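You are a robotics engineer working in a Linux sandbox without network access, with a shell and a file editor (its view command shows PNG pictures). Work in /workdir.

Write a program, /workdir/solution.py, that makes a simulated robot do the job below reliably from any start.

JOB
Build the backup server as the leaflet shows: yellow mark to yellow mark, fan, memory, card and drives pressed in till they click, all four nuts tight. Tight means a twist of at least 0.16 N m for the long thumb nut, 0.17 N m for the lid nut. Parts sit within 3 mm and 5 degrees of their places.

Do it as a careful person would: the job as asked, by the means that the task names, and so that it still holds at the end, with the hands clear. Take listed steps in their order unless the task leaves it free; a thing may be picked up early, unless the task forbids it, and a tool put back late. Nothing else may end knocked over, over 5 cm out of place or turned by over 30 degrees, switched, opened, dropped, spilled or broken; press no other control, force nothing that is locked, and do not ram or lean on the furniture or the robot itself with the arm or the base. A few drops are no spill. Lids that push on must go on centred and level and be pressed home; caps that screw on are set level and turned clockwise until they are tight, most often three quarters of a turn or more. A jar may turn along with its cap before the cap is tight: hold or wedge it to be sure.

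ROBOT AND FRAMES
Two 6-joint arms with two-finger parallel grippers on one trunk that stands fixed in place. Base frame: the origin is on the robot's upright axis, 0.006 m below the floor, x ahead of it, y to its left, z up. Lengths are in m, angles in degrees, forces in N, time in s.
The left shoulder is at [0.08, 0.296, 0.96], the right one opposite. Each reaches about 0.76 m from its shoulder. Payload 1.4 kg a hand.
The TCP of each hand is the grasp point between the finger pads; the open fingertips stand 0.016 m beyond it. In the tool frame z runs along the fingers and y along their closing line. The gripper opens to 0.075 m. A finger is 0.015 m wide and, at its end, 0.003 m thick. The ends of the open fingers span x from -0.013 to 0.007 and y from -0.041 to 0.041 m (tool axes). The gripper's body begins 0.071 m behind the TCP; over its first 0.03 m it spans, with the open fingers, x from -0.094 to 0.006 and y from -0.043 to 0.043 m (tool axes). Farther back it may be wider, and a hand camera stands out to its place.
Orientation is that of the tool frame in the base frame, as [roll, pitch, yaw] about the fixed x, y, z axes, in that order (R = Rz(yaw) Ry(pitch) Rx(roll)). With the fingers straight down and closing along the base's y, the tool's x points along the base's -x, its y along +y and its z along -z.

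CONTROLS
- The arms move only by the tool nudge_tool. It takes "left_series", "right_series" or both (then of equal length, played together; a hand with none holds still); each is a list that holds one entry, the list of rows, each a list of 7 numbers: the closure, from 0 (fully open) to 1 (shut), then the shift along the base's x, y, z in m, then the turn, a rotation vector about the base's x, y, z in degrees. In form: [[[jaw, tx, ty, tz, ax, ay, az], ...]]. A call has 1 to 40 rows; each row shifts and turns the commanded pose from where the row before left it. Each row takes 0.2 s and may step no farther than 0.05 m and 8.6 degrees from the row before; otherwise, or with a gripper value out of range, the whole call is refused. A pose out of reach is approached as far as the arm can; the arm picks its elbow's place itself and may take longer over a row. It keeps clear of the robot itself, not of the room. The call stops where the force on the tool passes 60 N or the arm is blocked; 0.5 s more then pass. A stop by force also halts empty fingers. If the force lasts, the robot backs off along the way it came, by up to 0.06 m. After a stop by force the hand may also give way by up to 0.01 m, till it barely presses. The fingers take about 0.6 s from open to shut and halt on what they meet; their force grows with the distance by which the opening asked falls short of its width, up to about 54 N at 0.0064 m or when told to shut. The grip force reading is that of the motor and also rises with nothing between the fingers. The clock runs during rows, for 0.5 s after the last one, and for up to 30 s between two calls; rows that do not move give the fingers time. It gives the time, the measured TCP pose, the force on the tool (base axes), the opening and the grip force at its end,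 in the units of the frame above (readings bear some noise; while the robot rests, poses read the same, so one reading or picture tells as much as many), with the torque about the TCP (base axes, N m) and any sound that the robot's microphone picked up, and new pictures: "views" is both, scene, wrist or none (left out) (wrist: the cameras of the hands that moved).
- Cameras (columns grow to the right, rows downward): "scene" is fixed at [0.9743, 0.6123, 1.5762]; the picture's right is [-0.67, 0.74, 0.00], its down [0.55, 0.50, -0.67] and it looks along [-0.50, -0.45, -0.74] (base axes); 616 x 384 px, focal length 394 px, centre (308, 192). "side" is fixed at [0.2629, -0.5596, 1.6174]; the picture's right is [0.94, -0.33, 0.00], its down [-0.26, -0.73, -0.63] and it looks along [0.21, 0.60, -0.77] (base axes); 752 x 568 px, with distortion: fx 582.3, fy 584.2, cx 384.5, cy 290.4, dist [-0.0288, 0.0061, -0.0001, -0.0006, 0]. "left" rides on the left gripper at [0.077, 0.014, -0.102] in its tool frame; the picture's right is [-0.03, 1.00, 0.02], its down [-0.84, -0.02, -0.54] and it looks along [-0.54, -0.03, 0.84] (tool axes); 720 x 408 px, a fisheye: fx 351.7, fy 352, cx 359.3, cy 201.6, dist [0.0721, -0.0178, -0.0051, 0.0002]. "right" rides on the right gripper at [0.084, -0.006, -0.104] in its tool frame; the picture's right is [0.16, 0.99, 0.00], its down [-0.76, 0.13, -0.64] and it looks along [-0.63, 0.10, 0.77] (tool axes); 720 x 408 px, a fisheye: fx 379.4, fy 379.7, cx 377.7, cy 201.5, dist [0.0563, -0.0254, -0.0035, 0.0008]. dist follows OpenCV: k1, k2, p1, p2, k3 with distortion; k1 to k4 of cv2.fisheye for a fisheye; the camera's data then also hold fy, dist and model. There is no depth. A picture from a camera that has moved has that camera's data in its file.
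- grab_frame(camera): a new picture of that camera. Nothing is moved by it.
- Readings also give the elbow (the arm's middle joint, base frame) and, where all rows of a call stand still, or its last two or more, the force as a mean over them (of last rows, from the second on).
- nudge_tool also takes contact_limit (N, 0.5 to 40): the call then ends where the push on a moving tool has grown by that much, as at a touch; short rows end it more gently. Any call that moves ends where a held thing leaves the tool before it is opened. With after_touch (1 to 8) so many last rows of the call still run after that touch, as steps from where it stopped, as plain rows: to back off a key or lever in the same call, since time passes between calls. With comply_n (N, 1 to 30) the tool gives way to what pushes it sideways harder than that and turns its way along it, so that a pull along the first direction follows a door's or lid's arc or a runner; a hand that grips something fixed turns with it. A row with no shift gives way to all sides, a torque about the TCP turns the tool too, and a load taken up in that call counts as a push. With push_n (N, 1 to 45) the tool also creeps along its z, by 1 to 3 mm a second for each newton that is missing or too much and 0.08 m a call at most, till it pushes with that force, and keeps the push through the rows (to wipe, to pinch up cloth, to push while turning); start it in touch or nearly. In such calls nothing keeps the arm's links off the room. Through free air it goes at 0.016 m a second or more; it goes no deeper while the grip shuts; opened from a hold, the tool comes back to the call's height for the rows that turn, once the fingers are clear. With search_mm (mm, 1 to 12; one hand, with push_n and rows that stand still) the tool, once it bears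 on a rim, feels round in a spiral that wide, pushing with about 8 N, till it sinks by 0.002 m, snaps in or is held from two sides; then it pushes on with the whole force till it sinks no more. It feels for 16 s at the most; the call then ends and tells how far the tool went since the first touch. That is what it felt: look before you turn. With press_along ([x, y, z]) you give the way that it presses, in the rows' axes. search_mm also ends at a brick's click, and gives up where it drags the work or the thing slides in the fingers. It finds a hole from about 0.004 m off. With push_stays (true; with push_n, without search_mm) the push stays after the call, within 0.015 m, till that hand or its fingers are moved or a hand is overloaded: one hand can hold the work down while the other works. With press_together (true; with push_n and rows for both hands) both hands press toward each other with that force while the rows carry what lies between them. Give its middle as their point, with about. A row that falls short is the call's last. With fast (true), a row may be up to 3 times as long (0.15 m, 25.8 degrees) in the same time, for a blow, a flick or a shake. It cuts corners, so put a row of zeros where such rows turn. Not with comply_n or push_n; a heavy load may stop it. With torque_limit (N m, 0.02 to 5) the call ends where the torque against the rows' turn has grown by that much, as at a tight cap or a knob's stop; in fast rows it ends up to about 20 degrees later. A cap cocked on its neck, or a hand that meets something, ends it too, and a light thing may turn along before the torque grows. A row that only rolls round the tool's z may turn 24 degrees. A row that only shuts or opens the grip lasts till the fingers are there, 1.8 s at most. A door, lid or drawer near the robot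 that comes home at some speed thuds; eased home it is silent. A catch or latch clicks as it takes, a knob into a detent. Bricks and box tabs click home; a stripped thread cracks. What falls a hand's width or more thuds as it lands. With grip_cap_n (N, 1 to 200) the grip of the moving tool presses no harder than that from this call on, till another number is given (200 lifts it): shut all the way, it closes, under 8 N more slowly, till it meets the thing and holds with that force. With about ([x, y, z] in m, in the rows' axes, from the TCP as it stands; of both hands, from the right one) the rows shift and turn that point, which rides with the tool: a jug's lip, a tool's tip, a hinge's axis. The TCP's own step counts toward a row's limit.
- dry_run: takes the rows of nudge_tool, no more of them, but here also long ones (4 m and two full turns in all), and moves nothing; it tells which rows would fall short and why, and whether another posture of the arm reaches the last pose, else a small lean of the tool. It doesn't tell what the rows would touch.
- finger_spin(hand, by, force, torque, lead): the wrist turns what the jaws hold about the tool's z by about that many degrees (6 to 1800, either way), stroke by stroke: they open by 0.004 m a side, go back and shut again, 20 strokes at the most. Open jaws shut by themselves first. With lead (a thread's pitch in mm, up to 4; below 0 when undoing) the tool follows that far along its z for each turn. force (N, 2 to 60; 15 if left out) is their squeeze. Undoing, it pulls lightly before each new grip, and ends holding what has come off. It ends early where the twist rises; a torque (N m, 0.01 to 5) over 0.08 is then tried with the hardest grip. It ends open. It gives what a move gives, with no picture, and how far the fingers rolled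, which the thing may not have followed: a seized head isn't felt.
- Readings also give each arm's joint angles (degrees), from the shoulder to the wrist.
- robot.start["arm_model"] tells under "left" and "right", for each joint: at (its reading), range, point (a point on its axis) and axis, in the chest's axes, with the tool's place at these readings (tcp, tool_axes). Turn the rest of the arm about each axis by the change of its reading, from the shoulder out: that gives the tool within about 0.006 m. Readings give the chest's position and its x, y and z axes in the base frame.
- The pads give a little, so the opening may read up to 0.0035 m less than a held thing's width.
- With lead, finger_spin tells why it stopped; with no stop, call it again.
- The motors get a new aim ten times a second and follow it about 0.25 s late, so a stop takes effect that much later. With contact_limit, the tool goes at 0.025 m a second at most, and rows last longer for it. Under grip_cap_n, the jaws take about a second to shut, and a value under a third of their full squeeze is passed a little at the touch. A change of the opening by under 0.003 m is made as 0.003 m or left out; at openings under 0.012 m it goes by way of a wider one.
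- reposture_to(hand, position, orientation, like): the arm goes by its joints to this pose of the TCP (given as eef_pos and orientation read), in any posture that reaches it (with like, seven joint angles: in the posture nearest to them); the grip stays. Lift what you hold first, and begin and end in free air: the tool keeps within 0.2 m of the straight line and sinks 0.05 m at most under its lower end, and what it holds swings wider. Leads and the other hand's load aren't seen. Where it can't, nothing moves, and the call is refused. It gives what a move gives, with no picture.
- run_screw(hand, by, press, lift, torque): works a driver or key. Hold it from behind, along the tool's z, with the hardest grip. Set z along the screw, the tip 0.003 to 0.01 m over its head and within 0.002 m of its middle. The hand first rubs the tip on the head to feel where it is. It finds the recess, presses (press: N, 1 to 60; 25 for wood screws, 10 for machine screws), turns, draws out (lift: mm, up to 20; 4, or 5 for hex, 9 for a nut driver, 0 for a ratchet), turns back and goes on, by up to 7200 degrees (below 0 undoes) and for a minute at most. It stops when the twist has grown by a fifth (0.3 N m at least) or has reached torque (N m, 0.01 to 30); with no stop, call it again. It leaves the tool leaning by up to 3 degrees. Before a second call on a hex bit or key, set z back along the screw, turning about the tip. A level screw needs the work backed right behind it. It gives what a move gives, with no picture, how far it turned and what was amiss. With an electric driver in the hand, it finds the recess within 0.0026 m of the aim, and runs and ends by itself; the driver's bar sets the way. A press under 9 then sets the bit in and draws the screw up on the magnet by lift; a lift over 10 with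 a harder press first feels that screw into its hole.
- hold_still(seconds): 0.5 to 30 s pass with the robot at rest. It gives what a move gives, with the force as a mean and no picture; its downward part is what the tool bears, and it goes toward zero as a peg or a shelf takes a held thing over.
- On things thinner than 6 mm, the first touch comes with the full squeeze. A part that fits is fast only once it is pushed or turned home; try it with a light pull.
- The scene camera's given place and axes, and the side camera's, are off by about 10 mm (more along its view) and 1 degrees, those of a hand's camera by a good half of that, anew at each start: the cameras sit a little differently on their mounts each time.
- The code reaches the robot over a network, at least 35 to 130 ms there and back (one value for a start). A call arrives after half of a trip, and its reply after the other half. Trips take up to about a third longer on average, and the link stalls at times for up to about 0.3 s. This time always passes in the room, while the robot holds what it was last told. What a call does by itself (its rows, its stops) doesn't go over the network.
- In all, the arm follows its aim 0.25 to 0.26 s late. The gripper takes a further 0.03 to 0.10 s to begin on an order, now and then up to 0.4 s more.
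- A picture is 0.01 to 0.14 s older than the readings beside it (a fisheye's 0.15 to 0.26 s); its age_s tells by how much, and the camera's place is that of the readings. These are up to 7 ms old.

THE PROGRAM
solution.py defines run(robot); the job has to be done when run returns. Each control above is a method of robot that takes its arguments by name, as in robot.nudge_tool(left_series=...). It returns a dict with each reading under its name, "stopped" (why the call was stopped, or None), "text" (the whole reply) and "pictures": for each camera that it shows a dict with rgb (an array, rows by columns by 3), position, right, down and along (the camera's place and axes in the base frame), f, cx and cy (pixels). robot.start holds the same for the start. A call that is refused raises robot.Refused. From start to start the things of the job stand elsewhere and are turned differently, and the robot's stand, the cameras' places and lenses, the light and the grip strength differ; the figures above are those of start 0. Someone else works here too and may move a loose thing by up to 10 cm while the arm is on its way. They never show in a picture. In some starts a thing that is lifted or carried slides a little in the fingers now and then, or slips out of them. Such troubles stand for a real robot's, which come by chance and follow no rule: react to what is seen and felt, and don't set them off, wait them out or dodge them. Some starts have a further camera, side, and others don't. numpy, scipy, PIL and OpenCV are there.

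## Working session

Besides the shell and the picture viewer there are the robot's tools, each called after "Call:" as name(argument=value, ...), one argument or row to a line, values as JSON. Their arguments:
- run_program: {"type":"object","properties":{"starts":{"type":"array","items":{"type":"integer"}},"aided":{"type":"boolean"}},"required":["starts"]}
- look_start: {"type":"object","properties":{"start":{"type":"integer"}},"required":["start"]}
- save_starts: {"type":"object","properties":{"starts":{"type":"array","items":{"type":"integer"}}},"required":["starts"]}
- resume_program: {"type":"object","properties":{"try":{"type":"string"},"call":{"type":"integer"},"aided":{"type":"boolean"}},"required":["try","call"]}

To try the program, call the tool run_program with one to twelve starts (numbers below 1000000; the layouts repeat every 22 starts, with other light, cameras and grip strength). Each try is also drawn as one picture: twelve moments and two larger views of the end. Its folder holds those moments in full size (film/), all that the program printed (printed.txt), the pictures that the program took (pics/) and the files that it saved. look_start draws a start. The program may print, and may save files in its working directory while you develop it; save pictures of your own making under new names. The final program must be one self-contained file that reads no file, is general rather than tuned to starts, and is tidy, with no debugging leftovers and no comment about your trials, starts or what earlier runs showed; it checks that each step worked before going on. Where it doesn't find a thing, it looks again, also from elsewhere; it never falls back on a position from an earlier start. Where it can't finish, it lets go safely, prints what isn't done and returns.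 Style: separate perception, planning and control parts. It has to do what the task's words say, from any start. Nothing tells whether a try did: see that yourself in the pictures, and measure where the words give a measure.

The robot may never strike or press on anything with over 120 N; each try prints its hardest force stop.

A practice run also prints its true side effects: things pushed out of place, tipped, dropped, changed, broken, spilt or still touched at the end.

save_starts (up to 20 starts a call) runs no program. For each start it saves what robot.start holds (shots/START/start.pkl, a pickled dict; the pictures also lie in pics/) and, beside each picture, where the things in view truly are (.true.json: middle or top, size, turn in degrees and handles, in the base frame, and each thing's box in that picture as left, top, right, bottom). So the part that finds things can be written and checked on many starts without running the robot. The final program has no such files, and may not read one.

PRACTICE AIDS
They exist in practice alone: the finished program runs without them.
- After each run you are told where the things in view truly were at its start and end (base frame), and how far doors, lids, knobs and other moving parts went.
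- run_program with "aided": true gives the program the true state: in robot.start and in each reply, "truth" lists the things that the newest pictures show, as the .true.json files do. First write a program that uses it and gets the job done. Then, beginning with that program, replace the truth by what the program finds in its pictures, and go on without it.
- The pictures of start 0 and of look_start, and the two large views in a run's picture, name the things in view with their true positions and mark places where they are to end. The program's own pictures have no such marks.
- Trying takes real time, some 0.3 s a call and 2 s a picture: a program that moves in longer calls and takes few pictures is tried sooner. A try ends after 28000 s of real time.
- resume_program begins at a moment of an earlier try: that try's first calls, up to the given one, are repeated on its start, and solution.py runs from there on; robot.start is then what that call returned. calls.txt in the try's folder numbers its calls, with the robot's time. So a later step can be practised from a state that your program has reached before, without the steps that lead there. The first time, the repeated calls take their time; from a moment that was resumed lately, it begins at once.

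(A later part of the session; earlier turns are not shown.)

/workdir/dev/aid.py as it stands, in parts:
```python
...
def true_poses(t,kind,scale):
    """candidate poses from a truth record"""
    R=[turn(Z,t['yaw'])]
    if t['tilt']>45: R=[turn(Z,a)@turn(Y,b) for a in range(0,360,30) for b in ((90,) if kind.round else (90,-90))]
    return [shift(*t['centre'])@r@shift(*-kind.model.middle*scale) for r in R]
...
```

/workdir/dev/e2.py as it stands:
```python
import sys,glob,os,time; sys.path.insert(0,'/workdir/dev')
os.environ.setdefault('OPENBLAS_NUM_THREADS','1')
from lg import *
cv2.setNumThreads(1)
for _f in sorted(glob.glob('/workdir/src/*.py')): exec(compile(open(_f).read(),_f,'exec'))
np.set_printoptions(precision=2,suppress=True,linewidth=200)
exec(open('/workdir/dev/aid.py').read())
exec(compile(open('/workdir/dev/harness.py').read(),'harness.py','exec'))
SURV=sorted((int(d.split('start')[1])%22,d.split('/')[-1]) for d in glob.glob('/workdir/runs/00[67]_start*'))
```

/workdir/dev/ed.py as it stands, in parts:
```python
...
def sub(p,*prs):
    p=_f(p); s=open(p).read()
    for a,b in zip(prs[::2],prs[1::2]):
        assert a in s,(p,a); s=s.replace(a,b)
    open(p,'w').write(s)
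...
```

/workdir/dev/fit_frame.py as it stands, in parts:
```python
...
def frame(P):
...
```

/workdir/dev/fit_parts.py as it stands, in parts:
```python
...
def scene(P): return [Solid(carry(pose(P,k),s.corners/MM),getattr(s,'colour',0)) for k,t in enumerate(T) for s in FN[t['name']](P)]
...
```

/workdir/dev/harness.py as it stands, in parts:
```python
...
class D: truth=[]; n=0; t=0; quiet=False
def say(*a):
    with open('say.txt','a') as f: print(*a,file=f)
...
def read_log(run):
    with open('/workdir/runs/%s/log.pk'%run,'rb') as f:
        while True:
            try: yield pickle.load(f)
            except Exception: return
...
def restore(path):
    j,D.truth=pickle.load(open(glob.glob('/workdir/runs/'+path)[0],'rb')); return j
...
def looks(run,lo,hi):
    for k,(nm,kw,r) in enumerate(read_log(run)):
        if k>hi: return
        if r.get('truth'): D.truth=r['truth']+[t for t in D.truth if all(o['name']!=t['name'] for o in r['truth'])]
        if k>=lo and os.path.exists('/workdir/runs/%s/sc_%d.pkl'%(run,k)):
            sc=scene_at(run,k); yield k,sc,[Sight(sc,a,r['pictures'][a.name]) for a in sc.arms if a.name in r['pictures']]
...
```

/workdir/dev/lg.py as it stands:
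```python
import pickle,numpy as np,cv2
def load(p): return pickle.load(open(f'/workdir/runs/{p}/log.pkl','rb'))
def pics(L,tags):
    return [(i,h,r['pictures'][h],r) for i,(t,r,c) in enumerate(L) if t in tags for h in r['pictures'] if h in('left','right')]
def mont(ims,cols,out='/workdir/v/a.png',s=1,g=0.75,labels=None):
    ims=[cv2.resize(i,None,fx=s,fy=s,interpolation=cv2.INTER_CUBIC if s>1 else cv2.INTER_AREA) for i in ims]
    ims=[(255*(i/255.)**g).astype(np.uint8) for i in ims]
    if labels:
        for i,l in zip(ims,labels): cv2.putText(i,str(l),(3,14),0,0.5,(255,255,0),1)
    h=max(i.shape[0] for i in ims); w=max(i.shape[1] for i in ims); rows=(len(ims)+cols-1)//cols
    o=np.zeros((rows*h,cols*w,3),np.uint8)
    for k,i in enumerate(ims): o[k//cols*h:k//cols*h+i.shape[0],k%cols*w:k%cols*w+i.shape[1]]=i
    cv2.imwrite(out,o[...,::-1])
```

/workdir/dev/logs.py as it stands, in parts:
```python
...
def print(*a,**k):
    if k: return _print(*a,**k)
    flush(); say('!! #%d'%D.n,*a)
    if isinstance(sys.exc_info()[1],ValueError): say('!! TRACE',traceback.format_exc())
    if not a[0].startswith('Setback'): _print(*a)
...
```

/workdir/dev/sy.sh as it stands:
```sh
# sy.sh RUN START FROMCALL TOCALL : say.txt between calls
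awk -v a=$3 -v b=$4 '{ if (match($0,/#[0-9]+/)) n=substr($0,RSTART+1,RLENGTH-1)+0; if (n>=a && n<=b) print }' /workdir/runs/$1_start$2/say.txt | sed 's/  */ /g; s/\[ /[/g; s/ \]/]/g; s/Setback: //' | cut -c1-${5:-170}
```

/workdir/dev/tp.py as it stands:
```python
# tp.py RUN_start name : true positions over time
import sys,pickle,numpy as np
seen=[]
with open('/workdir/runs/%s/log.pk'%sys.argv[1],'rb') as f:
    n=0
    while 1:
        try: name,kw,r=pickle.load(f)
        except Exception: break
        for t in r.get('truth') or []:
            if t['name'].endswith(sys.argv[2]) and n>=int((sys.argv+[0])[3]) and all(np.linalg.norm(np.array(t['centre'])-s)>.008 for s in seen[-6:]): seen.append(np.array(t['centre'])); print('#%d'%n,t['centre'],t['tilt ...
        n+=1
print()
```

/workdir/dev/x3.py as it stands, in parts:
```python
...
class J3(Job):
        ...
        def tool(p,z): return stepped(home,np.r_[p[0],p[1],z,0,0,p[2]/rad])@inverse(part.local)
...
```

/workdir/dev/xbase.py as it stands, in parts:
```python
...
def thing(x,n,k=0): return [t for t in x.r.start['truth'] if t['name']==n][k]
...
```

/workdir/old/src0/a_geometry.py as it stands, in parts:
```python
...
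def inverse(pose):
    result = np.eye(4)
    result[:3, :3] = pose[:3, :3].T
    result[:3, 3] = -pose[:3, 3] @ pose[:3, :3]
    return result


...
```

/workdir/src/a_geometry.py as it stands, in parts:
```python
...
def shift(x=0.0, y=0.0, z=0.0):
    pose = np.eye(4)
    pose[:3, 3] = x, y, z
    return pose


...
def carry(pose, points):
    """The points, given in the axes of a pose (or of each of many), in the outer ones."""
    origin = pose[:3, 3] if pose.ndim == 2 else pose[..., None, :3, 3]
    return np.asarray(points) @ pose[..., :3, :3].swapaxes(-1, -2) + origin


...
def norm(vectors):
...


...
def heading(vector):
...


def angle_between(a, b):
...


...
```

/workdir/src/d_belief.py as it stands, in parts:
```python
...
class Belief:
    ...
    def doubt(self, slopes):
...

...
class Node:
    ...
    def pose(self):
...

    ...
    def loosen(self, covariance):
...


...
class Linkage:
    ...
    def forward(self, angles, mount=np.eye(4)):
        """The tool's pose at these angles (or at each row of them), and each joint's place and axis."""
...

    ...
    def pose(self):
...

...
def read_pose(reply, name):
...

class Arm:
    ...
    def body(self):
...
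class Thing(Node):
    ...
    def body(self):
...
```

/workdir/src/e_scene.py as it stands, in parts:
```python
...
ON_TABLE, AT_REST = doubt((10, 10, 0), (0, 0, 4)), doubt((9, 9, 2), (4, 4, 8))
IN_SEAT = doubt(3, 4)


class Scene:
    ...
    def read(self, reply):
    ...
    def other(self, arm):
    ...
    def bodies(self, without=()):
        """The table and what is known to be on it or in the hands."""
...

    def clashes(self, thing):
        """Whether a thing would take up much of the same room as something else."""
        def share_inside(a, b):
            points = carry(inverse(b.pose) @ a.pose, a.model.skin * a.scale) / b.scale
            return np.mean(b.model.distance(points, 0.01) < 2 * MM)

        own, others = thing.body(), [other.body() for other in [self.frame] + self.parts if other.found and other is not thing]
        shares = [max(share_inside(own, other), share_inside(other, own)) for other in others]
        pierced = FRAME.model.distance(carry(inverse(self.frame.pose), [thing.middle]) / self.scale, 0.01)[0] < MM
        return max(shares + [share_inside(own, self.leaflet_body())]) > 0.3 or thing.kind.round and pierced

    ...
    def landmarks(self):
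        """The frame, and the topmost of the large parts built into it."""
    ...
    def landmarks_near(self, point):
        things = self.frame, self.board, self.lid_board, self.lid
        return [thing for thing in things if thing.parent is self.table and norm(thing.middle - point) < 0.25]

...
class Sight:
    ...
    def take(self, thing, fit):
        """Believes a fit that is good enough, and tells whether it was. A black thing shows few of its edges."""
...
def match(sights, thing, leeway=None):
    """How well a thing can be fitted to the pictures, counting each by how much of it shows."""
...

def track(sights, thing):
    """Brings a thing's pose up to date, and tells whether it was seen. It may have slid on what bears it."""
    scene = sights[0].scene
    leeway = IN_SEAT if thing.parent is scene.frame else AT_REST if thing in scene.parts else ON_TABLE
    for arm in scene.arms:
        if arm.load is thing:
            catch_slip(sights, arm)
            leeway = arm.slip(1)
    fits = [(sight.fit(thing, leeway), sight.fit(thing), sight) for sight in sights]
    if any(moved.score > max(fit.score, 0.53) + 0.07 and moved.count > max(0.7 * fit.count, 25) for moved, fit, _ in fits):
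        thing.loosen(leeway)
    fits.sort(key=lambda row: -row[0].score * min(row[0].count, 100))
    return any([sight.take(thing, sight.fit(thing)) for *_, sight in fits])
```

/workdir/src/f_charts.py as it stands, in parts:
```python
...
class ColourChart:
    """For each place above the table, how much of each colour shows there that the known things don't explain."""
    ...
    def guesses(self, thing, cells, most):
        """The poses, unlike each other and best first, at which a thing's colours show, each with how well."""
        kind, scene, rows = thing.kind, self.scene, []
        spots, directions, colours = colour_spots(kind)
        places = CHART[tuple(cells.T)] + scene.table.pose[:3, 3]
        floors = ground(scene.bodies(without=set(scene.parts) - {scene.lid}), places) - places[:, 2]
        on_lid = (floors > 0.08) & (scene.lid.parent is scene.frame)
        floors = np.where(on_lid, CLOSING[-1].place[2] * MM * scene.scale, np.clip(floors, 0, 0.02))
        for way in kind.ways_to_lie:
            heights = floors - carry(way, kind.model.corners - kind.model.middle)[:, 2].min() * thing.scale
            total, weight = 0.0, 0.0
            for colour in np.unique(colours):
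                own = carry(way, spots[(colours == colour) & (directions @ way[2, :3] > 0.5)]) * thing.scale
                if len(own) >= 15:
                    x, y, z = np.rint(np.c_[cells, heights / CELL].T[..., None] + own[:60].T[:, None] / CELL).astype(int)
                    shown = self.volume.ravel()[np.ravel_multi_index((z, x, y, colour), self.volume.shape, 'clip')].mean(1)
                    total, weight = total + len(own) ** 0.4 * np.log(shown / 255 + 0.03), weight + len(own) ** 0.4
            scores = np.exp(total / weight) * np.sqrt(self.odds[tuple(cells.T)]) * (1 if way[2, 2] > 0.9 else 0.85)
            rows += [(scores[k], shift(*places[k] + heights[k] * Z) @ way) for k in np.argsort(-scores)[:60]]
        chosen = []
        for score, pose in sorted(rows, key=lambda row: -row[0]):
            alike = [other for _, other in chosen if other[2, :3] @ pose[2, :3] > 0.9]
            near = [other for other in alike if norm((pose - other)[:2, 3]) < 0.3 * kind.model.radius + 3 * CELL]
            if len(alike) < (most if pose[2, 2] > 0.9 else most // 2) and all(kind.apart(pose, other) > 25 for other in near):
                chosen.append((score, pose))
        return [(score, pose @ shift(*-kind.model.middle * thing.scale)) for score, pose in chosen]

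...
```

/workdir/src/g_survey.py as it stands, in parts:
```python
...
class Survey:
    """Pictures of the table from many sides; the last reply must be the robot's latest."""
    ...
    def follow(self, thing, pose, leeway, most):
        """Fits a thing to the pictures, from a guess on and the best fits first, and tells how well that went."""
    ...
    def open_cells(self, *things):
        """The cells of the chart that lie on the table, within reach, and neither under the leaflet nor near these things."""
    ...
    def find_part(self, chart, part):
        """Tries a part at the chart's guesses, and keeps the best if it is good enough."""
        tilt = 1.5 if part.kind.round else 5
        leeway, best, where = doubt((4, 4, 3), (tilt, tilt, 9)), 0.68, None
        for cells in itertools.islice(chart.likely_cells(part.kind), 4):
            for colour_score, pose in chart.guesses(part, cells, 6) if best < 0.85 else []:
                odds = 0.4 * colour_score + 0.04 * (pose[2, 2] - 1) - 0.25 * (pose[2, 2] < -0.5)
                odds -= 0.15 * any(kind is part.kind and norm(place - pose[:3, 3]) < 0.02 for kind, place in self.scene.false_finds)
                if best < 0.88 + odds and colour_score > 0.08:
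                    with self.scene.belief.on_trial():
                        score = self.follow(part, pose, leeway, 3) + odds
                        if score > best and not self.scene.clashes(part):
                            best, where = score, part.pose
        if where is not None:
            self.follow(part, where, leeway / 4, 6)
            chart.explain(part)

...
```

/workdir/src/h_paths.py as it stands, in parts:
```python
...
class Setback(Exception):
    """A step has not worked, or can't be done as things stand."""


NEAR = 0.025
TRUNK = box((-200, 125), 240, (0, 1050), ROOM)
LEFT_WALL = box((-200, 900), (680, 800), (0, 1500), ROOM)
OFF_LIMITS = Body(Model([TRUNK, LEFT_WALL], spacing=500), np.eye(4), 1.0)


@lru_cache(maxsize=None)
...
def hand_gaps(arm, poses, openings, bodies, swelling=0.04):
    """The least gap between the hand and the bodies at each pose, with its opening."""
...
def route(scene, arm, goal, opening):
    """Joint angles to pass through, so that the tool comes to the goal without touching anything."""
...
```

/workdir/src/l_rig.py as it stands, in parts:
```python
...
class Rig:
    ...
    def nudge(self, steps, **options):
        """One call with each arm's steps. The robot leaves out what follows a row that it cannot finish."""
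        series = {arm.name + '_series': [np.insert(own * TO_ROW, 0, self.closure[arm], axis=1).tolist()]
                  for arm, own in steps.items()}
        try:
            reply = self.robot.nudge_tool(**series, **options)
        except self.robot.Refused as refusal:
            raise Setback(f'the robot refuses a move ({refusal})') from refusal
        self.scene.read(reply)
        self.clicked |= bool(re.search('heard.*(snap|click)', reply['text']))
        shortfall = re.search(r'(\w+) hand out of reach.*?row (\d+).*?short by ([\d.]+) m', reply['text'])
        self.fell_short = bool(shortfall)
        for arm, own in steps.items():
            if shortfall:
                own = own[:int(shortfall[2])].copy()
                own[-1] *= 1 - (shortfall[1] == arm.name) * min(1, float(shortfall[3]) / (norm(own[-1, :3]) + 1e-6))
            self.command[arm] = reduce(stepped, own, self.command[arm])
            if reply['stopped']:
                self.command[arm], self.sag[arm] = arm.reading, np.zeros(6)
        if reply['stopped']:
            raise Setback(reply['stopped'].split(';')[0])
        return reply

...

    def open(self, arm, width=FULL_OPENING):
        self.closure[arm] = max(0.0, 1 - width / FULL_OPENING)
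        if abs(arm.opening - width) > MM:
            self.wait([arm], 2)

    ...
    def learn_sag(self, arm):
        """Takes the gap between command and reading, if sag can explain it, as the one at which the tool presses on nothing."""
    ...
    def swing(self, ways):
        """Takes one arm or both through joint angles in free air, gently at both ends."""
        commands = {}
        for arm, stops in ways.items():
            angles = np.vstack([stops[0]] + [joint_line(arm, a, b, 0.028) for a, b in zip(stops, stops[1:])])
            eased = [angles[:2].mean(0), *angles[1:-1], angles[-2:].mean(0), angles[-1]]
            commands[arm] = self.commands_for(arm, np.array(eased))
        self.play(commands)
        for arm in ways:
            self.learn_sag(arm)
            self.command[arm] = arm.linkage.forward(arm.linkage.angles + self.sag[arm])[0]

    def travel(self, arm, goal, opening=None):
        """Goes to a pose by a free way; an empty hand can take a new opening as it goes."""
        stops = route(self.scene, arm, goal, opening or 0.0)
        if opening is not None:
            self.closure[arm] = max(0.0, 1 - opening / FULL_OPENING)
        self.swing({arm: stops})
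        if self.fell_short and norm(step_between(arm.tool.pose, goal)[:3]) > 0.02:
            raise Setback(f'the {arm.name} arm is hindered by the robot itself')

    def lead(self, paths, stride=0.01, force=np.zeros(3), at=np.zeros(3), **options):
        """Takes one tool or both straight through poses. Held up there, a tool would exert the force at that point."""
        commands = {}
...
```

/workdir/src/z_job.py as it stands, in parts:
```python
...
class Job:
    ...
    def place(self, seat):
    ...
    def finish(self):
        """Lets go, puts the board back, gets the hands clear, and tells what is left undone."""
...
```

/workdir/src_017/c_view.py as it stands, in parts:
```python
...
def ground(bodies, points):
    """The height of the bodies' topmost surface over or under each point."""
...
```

```bash
cd /workdir/dev; sh sy.sh 018 100 396 481 150 | grep -v -e checkp | head -32; echo; sh sy.sh 018 98 618 652 170 | grep -v -e checkp; python tp.py 018_start98 fan 600
```

```text
 #410 look l:nut 0.90/116 d3.9 MISS frame MISS sink
* => nut est 0.4 1.3 0.4 true [0.7 1.3 0.5 105. 0.] click False
* STEP 4 processor fan
* pick #410 fan r(lean 20 off 1 wedge 0) slant 22
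 #413 look r:board 0.98/56 d2.9 r:fan 0.85/150 d0.7
 #418 look r:fan 0.84/184 d1.0
 miss [-1.3 -1.2 -0.2 -0.3 0.3 -0.2]
 width 49.2/50.0 49.5
 #426 look r:fan 0.84/168 d1.4
 in hand [-0.3 0.3 -1.4 -0.3 0.1 -0.]
 vantage True el 23 d 0.33 apart 68 cpu 0.2
 #429 look l:sink 0.61/177 d3.0 r:fan 0.78/164 d2.4 l:fan 0.55/144 d1.4 MISS frame
 was [-0.2 1.4 32.2] est [-0.6 1.6 34. 0.4 -0. 2.8] true [2.2 21.6 35.9 20. 0.]
 #433 look r:fan 0.75/163 d1.7 l:fan 0.64/137 d2.0 MISS frame MISS sink
 was [-0.8 -0.3 11.4] est [-2.5 -0.8 11.4 -0.5 -0.1 -0.1] true [1.4 23.5 13. 18. 0.]
 #434 look l:fan 0.69/131 d6.3 r:fan 0.72/165 d0.7 MISS frame MISS sink
 was [-2.5 -0.8 11.4] est [-1.8 -1.8 10.8 -0.6 0. 0.4] true [1.4 23.5 13. 18. 0.]
!! #434 the processor fan cannot be seen over its seat.
 #437 look r:fan 0.76/173 d0.2
 vantage True el 35 d 0.29 apart 84 cpu 0.2
 #440 look l:sink 0.51/122 d6.4 r:fan 0.63/175 d1.3 l:fan 0.59/89 d6.8 MISS frame
 was [-0.1 -1. 27.4] est [-4.9 -1.9 30.2 -0.2 -2.8 0.1] true [1.4 23.5 29.9 18. 0.]
 #442 look r:fan 0.79/173 d0.6 l:fan 0.52/81 d2.5 MISS frame MISS sink
 was [-1.1 0.9 14.] est [-1.8 0.1 15.6 0.5 2.1 -0.4] true [-1.9 21. 15. 17. 2.]
 #443 look r:fan 0.70/178 d0.7 l:fan 0.65/95 d4.5 MISS frame MISS sink
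 was [-1.8 0.1 15.6] est [-1.3 -0.7 14.8 0.5 2.4 -0.9] true [-1.9 21. 15. 17. 2.]
!! #443 the processor fan cannot be seen over its seat.
 #447 look r:fan 0.82/165 d3.8
 #450 look r:board 1.00/79 d2.1 MISS frame MISS sink
 #451 look r:fan 0.88/179 d0.3
 #460 look r:fan 0.80/185 d1.4
* set down #460 [0.35 -0.23 0.74] off [1. 0. 0.] (117, 0, 0)

 #621 look l:frame 0.88/195 d0.2 r:frame 0.76/209 d2.4 r:sink 0.89/130 d0.4 l:sink 0.91/90 d0.1 r:fan 0.74/188 d1.8 l:fan 0.66/158 d0.3
* => fan est 0.8 1.3 0.6 true [0.4 0. 2.1 -180. 0.] click False
 #624 look l:frame 0.86/232 d1.4 l:sink 0.77/134 d1.7 l:fan 0.61/147 d7.7
 #630 nudge_tool None | heard: snap
 press -12.0 [-3.5 4. -9.9 1.6 0.9 -0.] [-4.4 3.5 6.7]
 pressed #631 True 
 #633 look l:frame 0.85/252 d0.8 l:sink 0.87/136 d0.2 l:fan 0.67/148 d7.2
* => fan est 3.0 4.2 0.7 true [0.4 0. 1.1 -180. 0.] click True
!! #633 the processor fan is not home yet.
 #638 look l:frame 0.84/248 d1.1 l:sink 0.92/143 d0.5 l:fan 0.64/148 d0.6
 press -12.0 [-1.6 2.4 -6. 0.7 0.5 0.] [3.4 -1.9 11.1]
 press -22.0 [-2.4 2.4 -7.9 1.1 0.8 -0.1] [-3.4 3.7 19.4]
 press -32.0 [-5. 4.3 -15.4 1.6 1.8 -0.2] [-2.5 1.1 27.9]
 press -42.0 [-6.2 4.2 -17.5 1.8 2. -0.2] [-4.8 5.5 36.5]
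 press -50.0 [-6.4 4.3 -19.2 2. 2.2 -0.2] [-3.6 1.5 44.]
 pressed #650 False 
 #652 look l:frame 0.84/244 d1.9 l:sink 0.87/133 d0.4 l:fan 0.59/161 d1.8
!! #652 the processor fan has not stayed in its seat.
#600 [0.442, 0.01, 0.811] 0; #607 [0.441, 0.011, 0.803] 0; #688 [0.438, 0.014, 0.83] 1; #912 [0.476, 0.059, 0.801] 0; #913 [0.516, 0.095, 0.801] 0; #915 [0.524, 0.094, 0.801] 0; #942 [0.505, 0.089, 0.801] 0; #969 [0.455, 0.075, 0.801] 0; #970 [0.446, 0.067, 0.801] 0; #1131 [0.483, 0.082, 0.801] 0; #1159 [0.481, 0.072, 0.801] 0; #1186 [0.491, 0.03, 0.801] 0; #1187 [0.496, 0.046, 0.801] 0; #1214 [0.485, 0.052, 0.801] 0; 
```

```bash
cd /workdir/dev; cat > q3.py <<'E'
from e2 import *
import re
for run in '018_start100 018_start88 018_start94 018_start99 017_start71 017_start81 017_start87'.split():
    ev=[int(m) for m in re.findall(r'!! #(\d+) .*left the tool',open('/workdir/runs/%s/say.txt'%run).read())]
    L=[]
    for k,(nm,kw,r) in enumerate(read_log(run)):
        r.pop('pictures',None); L=L[-3:]+[r]
        if k in ev:
            h='left' if 'left_series' in kw else 'right'
            a,b=read_pose(L[-2],h),read_pose(r,h)
            print(run,k,r['stopped'][11:20],'rows',len(kw[h+'_series'][0]),'w',L[-2][h+'_grip_width'],'nut in tool',carry(inverse(b),carry(a,PADS))*1e3-PADS*1e3,'shut moved',carry(inverse(a),carry(read_pose(L[-3],h),PADS))*1e3-PADS*1e3)
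        if k>max(ev): break
E
python q3.py; grep -h 'heard: pop' ../runs/018*/say.txt | head
```

```text
018_start100 281 row 12 (l rows 15 w 0.0169 nut in tool [12.35 -3.03 -1.83] shut moved [ 0.62 -1.05  0.03]
018_start100 851 row 6 (ri rows 6 w 0.0087 nut in tool [10.38  0.58 31.78] shut moved [-0.06 -1.04 -1.73]
018_start88 296 row 11 (l rows 14 w 0.0157 nut in tool [11.34 -2.6   3.83] shut moved [ 0.02 -0.94 -0.43]
018_start94 231 row 14 (l rows 15 w 0.0164 nut in tool [ 12.71 -10.13   1.8 ] shut moved [ 0.39 -1.68  0.58]
018_start99 405 row 11 (l rows 15 w 0.0158 nut in tool [18.74  0.15 -4.58] shut moved [ 1.1  -0.51  0.16]
   #688 nudge_tool None | heard: popTraceback (most recent call last):
  File "/workdir/dev/q3.py", line 12, in <module>
    if k>max(ev): break
         ~~~^^^^
ValueError: max() iterable argument is empty
```

```bash
cd /workdir/dev; cat ed.py; cat > sv.py <<'E'
# sv.py RUN_start call kindword : redo the search for a part after the survey that ended at that call
from e2 import *
run,n,w=sys.argv[1],int(sys.argv[2]),sys.argv[3]
sc=restore('%s/ck_survey_%d.pkl'%(run,n)).scene; R=[]
for k,(nm,kw,r) in enumerate(read_log(run)):
    if n-16<k<=n and r.get('pictures'): R.append(r)
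    if k>=n: break
part=[p for p in sc.parts if p.kind.name.endswith(w) and not p.found][0]
f=[t for t in D.truth if t['name']=='server frame'][0]; G=sc.frame.pose@inverse(true_poses(f,FRAME,f['size'][0]/.26)[0])
T=[(carry(G,t['centre']),t['yaw'],t['tilt']) for t in D.truth if t['name']==part.kind.name]; print([(a*1e3,carry(inverse(sc.frame.pose),a)*1e3,b,c) for a,b,c in T])
S=Survey(sc,R); chart=ColourChart(S,S.open_cells())
old=S.follow
def fo(th,pose,lw,most):
    s=old(th,pose,lw,most); m=carry(pose,th.kind.model.middle)
    d=min(norm((m-a)[:2]) for a,_,_ in T)
    if d<.03 or s>.6: print('guess',m*1e3,'hd %.0f tilt %.0f'%(heading(pose[:,0]),angle_between(pose[:3,2],Z)),'->',th.middle*1e3,'hd %.0f tilt %.0f score %.2f'%(heading(th.pose[:,0]),angle_between(th.pose[:3,2],Z),s),sc.clashes(th))
    return s
S.follow=fo
S.find_part(chart,part); print(part.found)
E
python sv.py 018_start104 661 module; python sv.py 018_start104 224 processor; python sv.py 018_start105 889 fan
```

```text
import glob
def _f(p): return glob.glob('/workdir/src/%s_*.py'%p)[0] if len(p)<3 else p
def sub(p,*prs):
    p=_f(p); s=open(p).read()
    for a,b in zip(prs[::2],prs[1::2]):
        assert a in s,(p,a); s=s.replace(a,b)
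    open(p,'w').write(s)
def cut(p,a,b,new):
    p=_f(p); s=open(p).read(); i=s.index(a); j=s.index(b,i+1) if b else len(s); open(p,'w').write(s[:i]+new+s[j:])
[(array([391.19,   0.37, 778.66]), array([-20.52,  62.45,  32.95]), 85.0, 0), (array([536.  , -14.63, 761.66]), array([-20.83, -83.13,  15.95]), 85.0, 103)]
guess [539.51 -16.   756.16] hd 90 tilt 90 -> [537.77 -14.64 756.46] hd 84 tilt 103 score 0.82 True
guess [532.   -16.   769.42] hd 90 tilt 0 -> [533.4  -15.49 770.18] hd 87 tilt 15 score 0.47 False
guess [544.47 -16.13 756.16] hd 75 tilt 90 -> [546.42 -15.92 756.7 ] hd 84 tilt 79 score 0.65 True
guess [539.51  -8.   756.16] hd -90 tilt 90 -> [534.55  -3.28 757.38] hd -98 tilt 92 score 0.47 True
guess [528.   -16.   774.56] hd -90 tilt 0 -> [528.   -16.   775.05] hd -90 tilt 0 score 0.31 False
guess [532.   -12.   769.42] hd 60 tilt 0 -> [532.   -12.   769.91] hd 60 tilt 0 score 0.29 False
guess [532.47 -15.87 756.16] hd 105 tilt 90 -> [544.22 -15.3  757.05] hd 84 tilt 85 score 0.73 True
guess [547.58 -19.76 756.16] hd 60 tilt 90 -> [547.99 -14.35 743.5 ] hd 69 tilt 96 score 0.55 False
guess [556.47 -12.13 743.65] hd 75 tilt 90 -> [556.   -12.   743.65] hd 75 tilt 90 score 0.31 False
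guess [543.53  -3.87 756.16] hd 75 tilt 90 -> [538.17 -13.29 756.09] hd 84 tilt 97 score 0.84 True
guess [539.51   8.   756.16] hd -90 tilt 90 -> [539.05   3.14 756.46] hd -97 tilt 97 score 0.59 True
guess [508.   -20.   774.57] hd 105 tilt 0 -> [508.   -20.   775.05] hd 105 tilt 0 score 0.32 False
guess [556.  -12.  756.9] hd 60 tilt 0 -> [556.   -12.   757.39] hd 60 tilt 0 score 0.19 False
False
[(array([418.6 , -33.87, 766.84]), array([-51.95,  31.59,  20.95]), 157.0, 16)]
guess [420.   -32.   760.07] hd 150 tilt 0 -> [420.02 -33.88 762.53] hd 156 tilt 16 score 0.96 True
guess [420.   -28.   760.07] hd 120 tilt 0 -> [420.58 -33.59 762.35] hd 153 tilt 9 score 0.83 True
guess [420.   -32.   760.07] hd 180 tilt 0 -> [420.08 -33.77 762.27] hd 155 tilt 15 score 0.93 True
guess [424.   -36.   760.07] hd -150 tilt 0 -> [420.2  -33.99 761.77] hd -114 tilt 14 score 0.82 True
guess [420.   -32.   760.07] hd 90 tilt 0 -> [420.14 -33.69 761.68] hd 66 tilt 15 score 0.83 True
guess [420.   -32.   760.07] hd 60 tilt 0 -> [420.09 -33.71 761.75] hd 66 tilt 15 score 0.83 True
guess [428.   -44.   760.07] hd -150 tilt 0 -> [420.46 -34.39 761.69] hd -114 tilt 14 score 0.78 True
guess [428.   -44.   760.07] hd 180 tilt 0 -> [420.53 -34.47 762.23] hd 156 tilt 16 score 0.96 True
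guess [436.   -40.   760.07] hd -120 tilt 0 -> [420.84 -34.25 761.45] hd -114 tilt 15 score 0.81 True
guess [432.   -36.   760.07] hd 60 tilt 0 -> [420.77 -33.97 761.39] hd 66 tilt 15 score 0.84 True
guess [432.   -36.   760.07] hd 30 tilt 0 -> [420.94 -34.07 761.39] hd 65 tilt 13 score 0.79 True
guess [432.   -40.   760.07] hd 90 tilt 0 -> [420.77 -34.21 761.46] hd 66 tilt 15 score 0.85 True
guess [420.   -20.   760.07] hd 135 tilt 0 -> [420.   -33.27 762.35] hd 156 tilt 15 score 0.96 True
guess [420.   -20.   760.07] hd 105 tilt 0 -> [421.73 -28.87 762.29] hd 127 tilt 21 score 0.39 True
guess [416.   -20.   760.07] hd 165 tilt 0 -> [419.74 -33.18 762.61] hd 156 tilt 16 score 0.96 True
guess [412.   -24.   760.07] hd -30 tilt 0 -> [419.55 -33.33 762.24] hd -24 tilt 15 score 0.80 True
guess [420.   -20.   760.07] hd 75 tilt 0 -> [420.07 -33.17 761.77] hd 66 tilt 16 score 0.83 True
guess [412.   -24.   760.07] hd 45 tilt 0 -> [419.7  -33.31 761.87] hd 66 tilt 15 score 0.84 True
False
[(array([ 450.32, -101.57,  805.24]), array([-13.22,  12.77,  56.87]), -136.0, 0)]
guess [ 460.   -100.    774.21] hd 60 tilt 0 -> [ 460.   -100.    774.36] hd 60 tilt 0 score 0.34 True
guess [ 464.   -100.    774.21] hd 0 tilt 0 -> [472.38 -92.82 778.36] hd -2 tilt 19 score 0.35 True
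guess [ 456.   -100.    774.21] hd 30 tilt 0 -> [455.12 -96.82 775.71] hd 36 tilt 9 score 0.37 True
guess [452.   -91.86 792.2 ] hd -90 tilt 90 -> [452.  -92.  792.2] hd -90 tilt 90 score 0.38 True
guess [ 464.12 -112.07  785.98] hd 150 tilt 90 -> [ 462.65 -114.99  785.15] hd -125 tilt 93 score 0.41 True
guess [ 464.14 -100.    792.2 ] hd 180 tilt 90 -> [ 455.6  -101.91  789.07] hd 49 tilt 96 score 0.39 True
guess [ 460.   -100.    774.21] hd 60 tilt 0 -> [ 460.   -100.    774.36] hd 60 tilt 0 score 0.34 True
guess [ 464.   -100.    774.21] hd 0 tilt 0 -> [472.38 -92.82 778.36] hd -2 tilt 19 score 0.35 True
guess [ 464.12 -112.07  785.98] hd 150 tilt 90 -> [ 462.65 -114.99  785.15] hd -125 tilt 93 score 0.41 True
guess [ 464.14 -100.    792.2 ] hd 180 tilt 90 -> [ 455.6  -101.91  789.07] hd 49 tilt 96 score 0.39 True
guess [ 460.   -100.    774.21] hd 30 tilt 0 -> [ 468.23 -104.41  778.58] hd 44 tilt 2 score 0.56 True
guess [464.1 -91.9 792.2] hd -135 tilt 90 -> [460.06 -90.65 792.59] hd -7 tilt 92 score 0.43 True
guess [443.93 -79.88 792.2 ] hd -60 tilt 90 -> [444.  -80.  792.2] hd -60 tilt 90 score 0.47 True
guess [444.   -79.86 792.2 ] hd -90 tilt 90 -> [444.  -80.  792.2] hd -90 tilt 90 score 0.33 True
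False
```

```bash
cd /workdir; cp -r src src_018; cd dev; cat > p1.py <<'E'
from ed import *
sub('h','''    """A step has not worked, or can't be done as things stand."""
''','''    """A step has not worked, or can't be done as things stand."""


class Lost(Setback):
    """The server is not where it was believed to be."""

    def __init__(self):
        super().__init__('the server frame has to be found anew')
''')
sub('l','''        try:
            reply = self.robot.nudge_tool''','''        before = {arm: arm.reading for arm in steps}
        try:
            reply = self.robot.nudge_tool''',
'''                self.command[arm], self.sag[arm] = arm.reading, np.zeros(6)
''','''                self.command[arm] = max(arm.reading, before[arm], key=lambda pose: pose[:3, 3] @ own[:, :3].sum(0))
                self.sag[arm] = np.zeros(6)
''','''        """One call with each arm's steps. The robot leaves out what follows a row that it cannot finish."""''',
'''        """One call with each arm's steps. The robot leaves out what follows a row that it cannot finish.

        A stop leaves the command at the farthest pose reached, from which the arm may then spring back."""''',
'''        for arm in ways:
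            self.learn_sag(arm)
            self.command[arm] = arm.linkage.forward(arm.linkage.angles + self.sag[arm])[0]
''','''        for arm in ways:
            self.float(arm)

    def float(self, arm):
        """Learns from an arm that touches nothing where its command truly is."""
        self.learn_sag(arm)
        self.command[arm] = arm.linkage.forward(arm.linkage.angles + self.sag[arm])[0]
''',
'''        """Goes to a pose by a free way; an empty hand can take a new opening as it goes."""
        stops = route(self.scene, arm, goal, opening or 0.0)
        if opening is not None:
            self.closure[arm] = max(0.0, 1 - opening / FULL_OPENING)
        self.swing({arm: stops})
''','''        """Goes to a pose by a free way. An empty hand can take a new opening: as it goes, if it starts in the open."""
        stops = route(self.scene, arm, goal, opening or 0.0)
        if opening and hand_gaps(arm, np.array([arm.tool.pose] * 3), np.linspace(arm.opening, opening, 3), self.scene.bodies()).min() > 5 * MM:
            self.closure[arm] = max(0.0, 1 - opening / FULL_OPENING)
        self.swing({arm: stops})
''','''is hindered by the robot itself')
''','''is hindered by the robot itself')
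        if opening:
            self.open(arm, opening, 4 * MM)
''','''    def open(self, arm, width=FULL_OPENING):
        self.closure[arm] = max(0.0, 1 - width / FULL_OPENING)
        if abs(arm.opening - width) > MM:''','''    def open(self, arm, width=FULL_OPENING, tolerance=MM):
        self.closure[arm] = max(0.0, 1 - width / FULL_OPENING)
        if abs(arm.opening - min(width, FULL_OPENING)) > tolerance:''')
sub('e','''        return [thing for thing in things if thing.parent is self.table and norm(thing.middle - point) < 0.25]''',
'''        return [thing for thing in things if thing.parent in (self.table, self.frame) and norm(thing.middle - point) < 0.25]''',
'''    def clashes(self, thing):
        """Whether a thing would take up much of the same room as something else."""''','''    def clashes(self, thing, lift):
        """Whether a thing, even that much higher, would take up much of the same room as something else."""''',
'''        own, others = thing.body(), [other.body() for other in [self.frame] + self.parts if other.found and other is not thing]
''','''        own = thing.body()._replace(pose=shift(z=lift) @ thing.pose)
        others = [other.body() for other in [self.frame] + self.parts if other.found and other is not thing]
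''','''IN_SEAT = doubt(3, 4)
''','''IN_SEAT, DRAGGED = doubt(3, 4), doubt((15, 15, 0), (0, 0, 14))
''','''def track(sights, thing):''','''def catch_drag(sights, thing):
    """Tries a thing dragged far over the table, and tells whether it then shows well."""
    found = match(sights, thing, DRAGGED) > 0.58
    if found:
        thing.loosen(DRAGGED)
    return found and any([sight.take(thing, sight.fit(thing)) for sight in sights])


def track(sights, thing):''','''    return any([sight.take(thing, sight.fit(thing)) for *_, sight in fits])''',
'''    return any([sight.take(thing, sight.fit(thing)) for *_, sight in fits]) or thing is scene.frame and catch_drag(sights, thing)''')
sub('g','''                        score = self.follow(part, pose, leeway, 3) + odds
                        if score > best and not self.scene.clashes(part):
                            best, where = score, part.pose''','''                        score = self.follow(part, pose, leeway, 3)
                        if score + odds > best and not self.scene.clashes(part, 7 * MM * (score > 0.8)):
                            best, where = score + odds, part.pose''')
sub('f','''        on_lid = (floors > 0.08) & (scene.lid.parent is scene.frame)
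        floors = np.where(on_lid, CLOSING[-1].place[2] * MM * scene.scale, np.clip(floors, 0, 0.02))
''','''        decks = ground([part.body() for part in scene.landmarks()[1:]], places) - places[:, 2]
        floors = np.maximum(np.clip(floors, 0, 0.02), np.minimum(decks, CLOSING[-1].place[2] * MM * scene.scale))
''')
E
python p1.py; cat > q4.py <<'E'
from e2 import *
for run,n in (('018_start100',410),('018_start100',429),('018_start100',434),('018_start89',308),('018_start89',309),('018_start89',310),('018_start89',374),('018_start105',850),('018_start89',398),('018_start89',439)):
  for k,sc,S in looks(run,n,n):
    h=heading(sc.frame.pose[:,0]); m=match(S,sc.frame,DRAGGED); r=track(S,sc.frame)
    print(run,k,'%.2f'%m,r,'%.0f -> %.0f'%(h,heading(sc.frame.pose[:,0])),[t['yaw'] for t in D.truth if t['name']=='server frame'])
E
python q4.py; for s in 91 94 97 98 99; do grep -c 'look.*frame' ../runs/018_start$s/say.txt; grep 'MISS frame' ../runs/018_start$s/say.txt | cut -c1-130; done
```

```text
018_start100 410 0.24 False 176 -> 176 [157.0]
018_start100 429 0.32 False 176 -> 176 [157.0]
018_start100 434 0.30 False 176 -> 176 [157.0]
018_start89 309 0.16 False -91 -> -91 [-120.0]
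018_start89 374 0.24 False -120 -> -120 [156.0]
018_start105 850 0.25 False -91 -> -91 [-180.0]
018_start89 398 0.23 False -120 -> -120 [78.0]
018_start89 439 0.16 False -120 -> -120 [150.0]
139
  #1090 look l:lid 1.00/207 d1.4 l:nut 0.79/99 d0.9 MISS frame
  #1144 look l:lid 0.99/203 d0.8 l:nut 0.83/98 d1.5 MISS frame
125
  #283 look r:board 0.99/171 d0.7 MISS frame MISS sink
  #565 look r:board 1.00/146 d2.6 r:modul 0.99/247 d2.6 MISS frame
  #608 look r:board 1.00/144 d1.2 MISS frame MISS card
  #697 look l:sink 0.74/116 d2.0 r:sink 0.74/155 d1.4 l:card 0.72/213 d1.1 r:card 0.67/236 d0.5 MISS frame
  #705 look l:sink 0.81/131 d0.4 r:sink 0.74/155 d1.5 r:card 0.68/211 d0.6 l:card 0.64/215 d0.3 MISS frame
  #711 look r:sink 0.82/155 d1.5 l:sink 0.74/125 d1.2 l:card 0.71/229 d1.5 r:card 0.51/168 d1.8 MISS frame
  #855 look r:sink 0.81/87 d2.3 l:lid 0.94/186 d0.1 r:lid 0.91/291 d1.8 MISS frame
  #859 look r:sink 0.79/118 d0.6 r:lid 0.96/300 d0.2 l:lid 0.94/174 d0.0 MISS frame
  #864 look r:sink 0.87/106 d0.9 l:lid 0.97/188 d0.1 r:lid 0.95/294 d0.4 MISS frame
  #876 look l:lid 1.00/256 d1.4 r:lid 1.00/358 d1.0 MISS frame
  #913 look r:lid 0.99/117 d1.7 l:lid 1.00/91 d3.4 l:nut 0.93/89 d1.4 r:nut 0.95/63 d5.6 MISS frame
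  #916 look r:lid 1.00/113 d0.4 l:lid 1.00/86 d1.6 l:nut 0.93/92 d1.7 r:nut 0.54/82 d6.7 MISS frame
  #917 look r:lid 1.00/113 d0.3 l:lid 1.00/86 d0.2 l:nut 0.90/89 d1.2 r:nut 0.82/67 d4.8 MISS frame
  #922 look r:lid 1.00/113 d0.3 l:lid 1.00/86 d0.7 l:nut 0.93/92 d1.7 r:nut 0.85/63 d3.1 MISS frame
  #927 look r:lid 1.00/114 d0.3 l:lid 1.00/82 d1.4 l:nut 0.92/93 d1.7 r:nut 0.89/65 d0.4 MISS frame
  #931 look r:lid 1.00/113 d0.3 l:lid 0.99/85 d0.4 l:nut 0.95/89 d1.5 r:nut 0.96/63 d1.1 MISS frame
  #941 look r:lid 1.00/113 d0.3 l:lid 0.99/82 d1.3 l:nut 0.75/95 d0.8 r:nut 0.88/64 d2.7 MISS frame
  #945 look r:lid 1.00/113 d0.2 l:lid 0.99/81 d2.9 l:nut 0.84/98 d1.7 r:nut 0.78/93 d11.4 MISS frame
  #948 look l:lid 0.99/72 d3.2 l:nut 0.98/100 d0.4 MISS frame
  #1012 look l:lid 1.00/81 d2.8 l:nut 0.93/100 d2.6 MISS frame
  #1029 look l:lid 0.99/236 d3.1 r:lid 0.98/259 d2.0 l:nut 0.79/81 d1.0 r:nut 0.90/39 d1.6 MISS frame
  #1058 look l:lid 0.99/138 d1.8 r:lid 0.97/179 d0.4 l:nut 0.81/79 d0.4 r:nut 0.83/55 d0.8 MISS frame
117
  #583 look r:board 1.00/194 d1.1 r:modul 0.91/264 d1.7 MISS frame
  #627 look r:board 1.00/180 d0.9 r:modul 0.88/266 d3.0 MISS frame
  #745 look r:board 0.99/110 d0.8 r:drive 0.79/147 d1.2 MISS frame
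  #995 look r:board 1.00/92 d1.8 r:nut 0.95/110 d2.2 MISS frame
156
  #34 look r:board 1.00/78 d1.0 MISS frame
  #439 look r:board 1.00/94 d1.3 MISS frame MISS sink
  #1298 look l:lid 0.97/83 d0.3 l:nut 0.90/98 d1.6 MISS frame
  #1361 look l:lid 0.97/83 d0.2 l:nut 0.84/98 d2.5 MISS frame
112
  #835 look r:lid 0.95/235 d0.7 r:nut 0.89/98 d1.4 MISS frame
  #899 look r:lid 0.97/221 d0.8 r:nut 0.94/93 d1.8 MISS frame
  #1016 look l:lid 0.97/203 d1.4 l:nut 0.85/91 d1.1 MISS frame
```

```bash
cd /workdir; wc -l src/*.py; cat solution.py; cat dev/ed.py; cat dev/x6.py
```

```text
   240 src/a_geometry.py
   169 src/b_models.py
   213 src/c_view.py
   272 src/d_belief.py
   225 src/e_scene.py
   183 src/f_charts.py
   162 src/g_survey.py
   218 src/h_paths.py
   145 src/i_grasps.py
   207 src/j_itinerary.py
   179 src/k_frame.py
   158 src/l_rig.py
   191 src/m_hands.py
   200 src/o_fitting.py
    83 src/p_nuts.py
   268 src/z_job.py
  3113 total
import sys; sys.path.insert(0,'/workdir/dev')
from x6 import run
import glob
def _f(p): return glob.glob('/workdir/src/%s_*.py'%p)[0] if len(p)<3 else p
def sub(p,*prs):
    p=_f(p); s=open(p).read()
    for a,b in zip(prs[::2],prs[1::2]):
        assert a in s,(p,a); s=s.replace(a,b)
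    open(p,'w').write(s)
def cut(p,a,b,new):
    p=_f(p); s=open(p).read(); i=s.index(a); j=s.index(b,i+1) if b else len(s); open(p,'w').write(s[:i]+new+s[j:])
import e2
exec(compile(open('/workdir/dev/logs.py').read(),'logs.py','exec'),e2.__dict__)
from e2 import *
def run(robot):
    try: e2.run(LogRobot(robot))
    except Exception: say(traceback.format_exc()); print(traceback.format_exc()[-300:])
def build(s):
    D.job=s; s.find(s.scene.things,2)
    for stage in STAGES:
        s.persist(s.bring_frame,stage,tries=3)
        if stage in (SLOTS,BAYS): s.persist(s.bring_board,stage,tries=2)
        for n,seat in enumerate(stage+SLOTS*(stage is BAYS)):
            k=SEATS.index(seat)
            if D.t>2600 or (k in(2,3,4) and SEATS[1] not in s.done) or (k>10 and SEATS[10] not in s.done) or (n>=len(stage) and seat not in s.done): continue
            if not s.persist(s.install,seat,tries=4):
                with suppress(Setback): s.empty_hands()
                for a in s.scene.arms:
                    if a.load:
                        with suppress(Setback): s.hands.park(a)
                        a.load.parent=None; a.load=None; s.rig.open(a)
        s.persist(s.return_board,tries=2)
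Job.build=build
```

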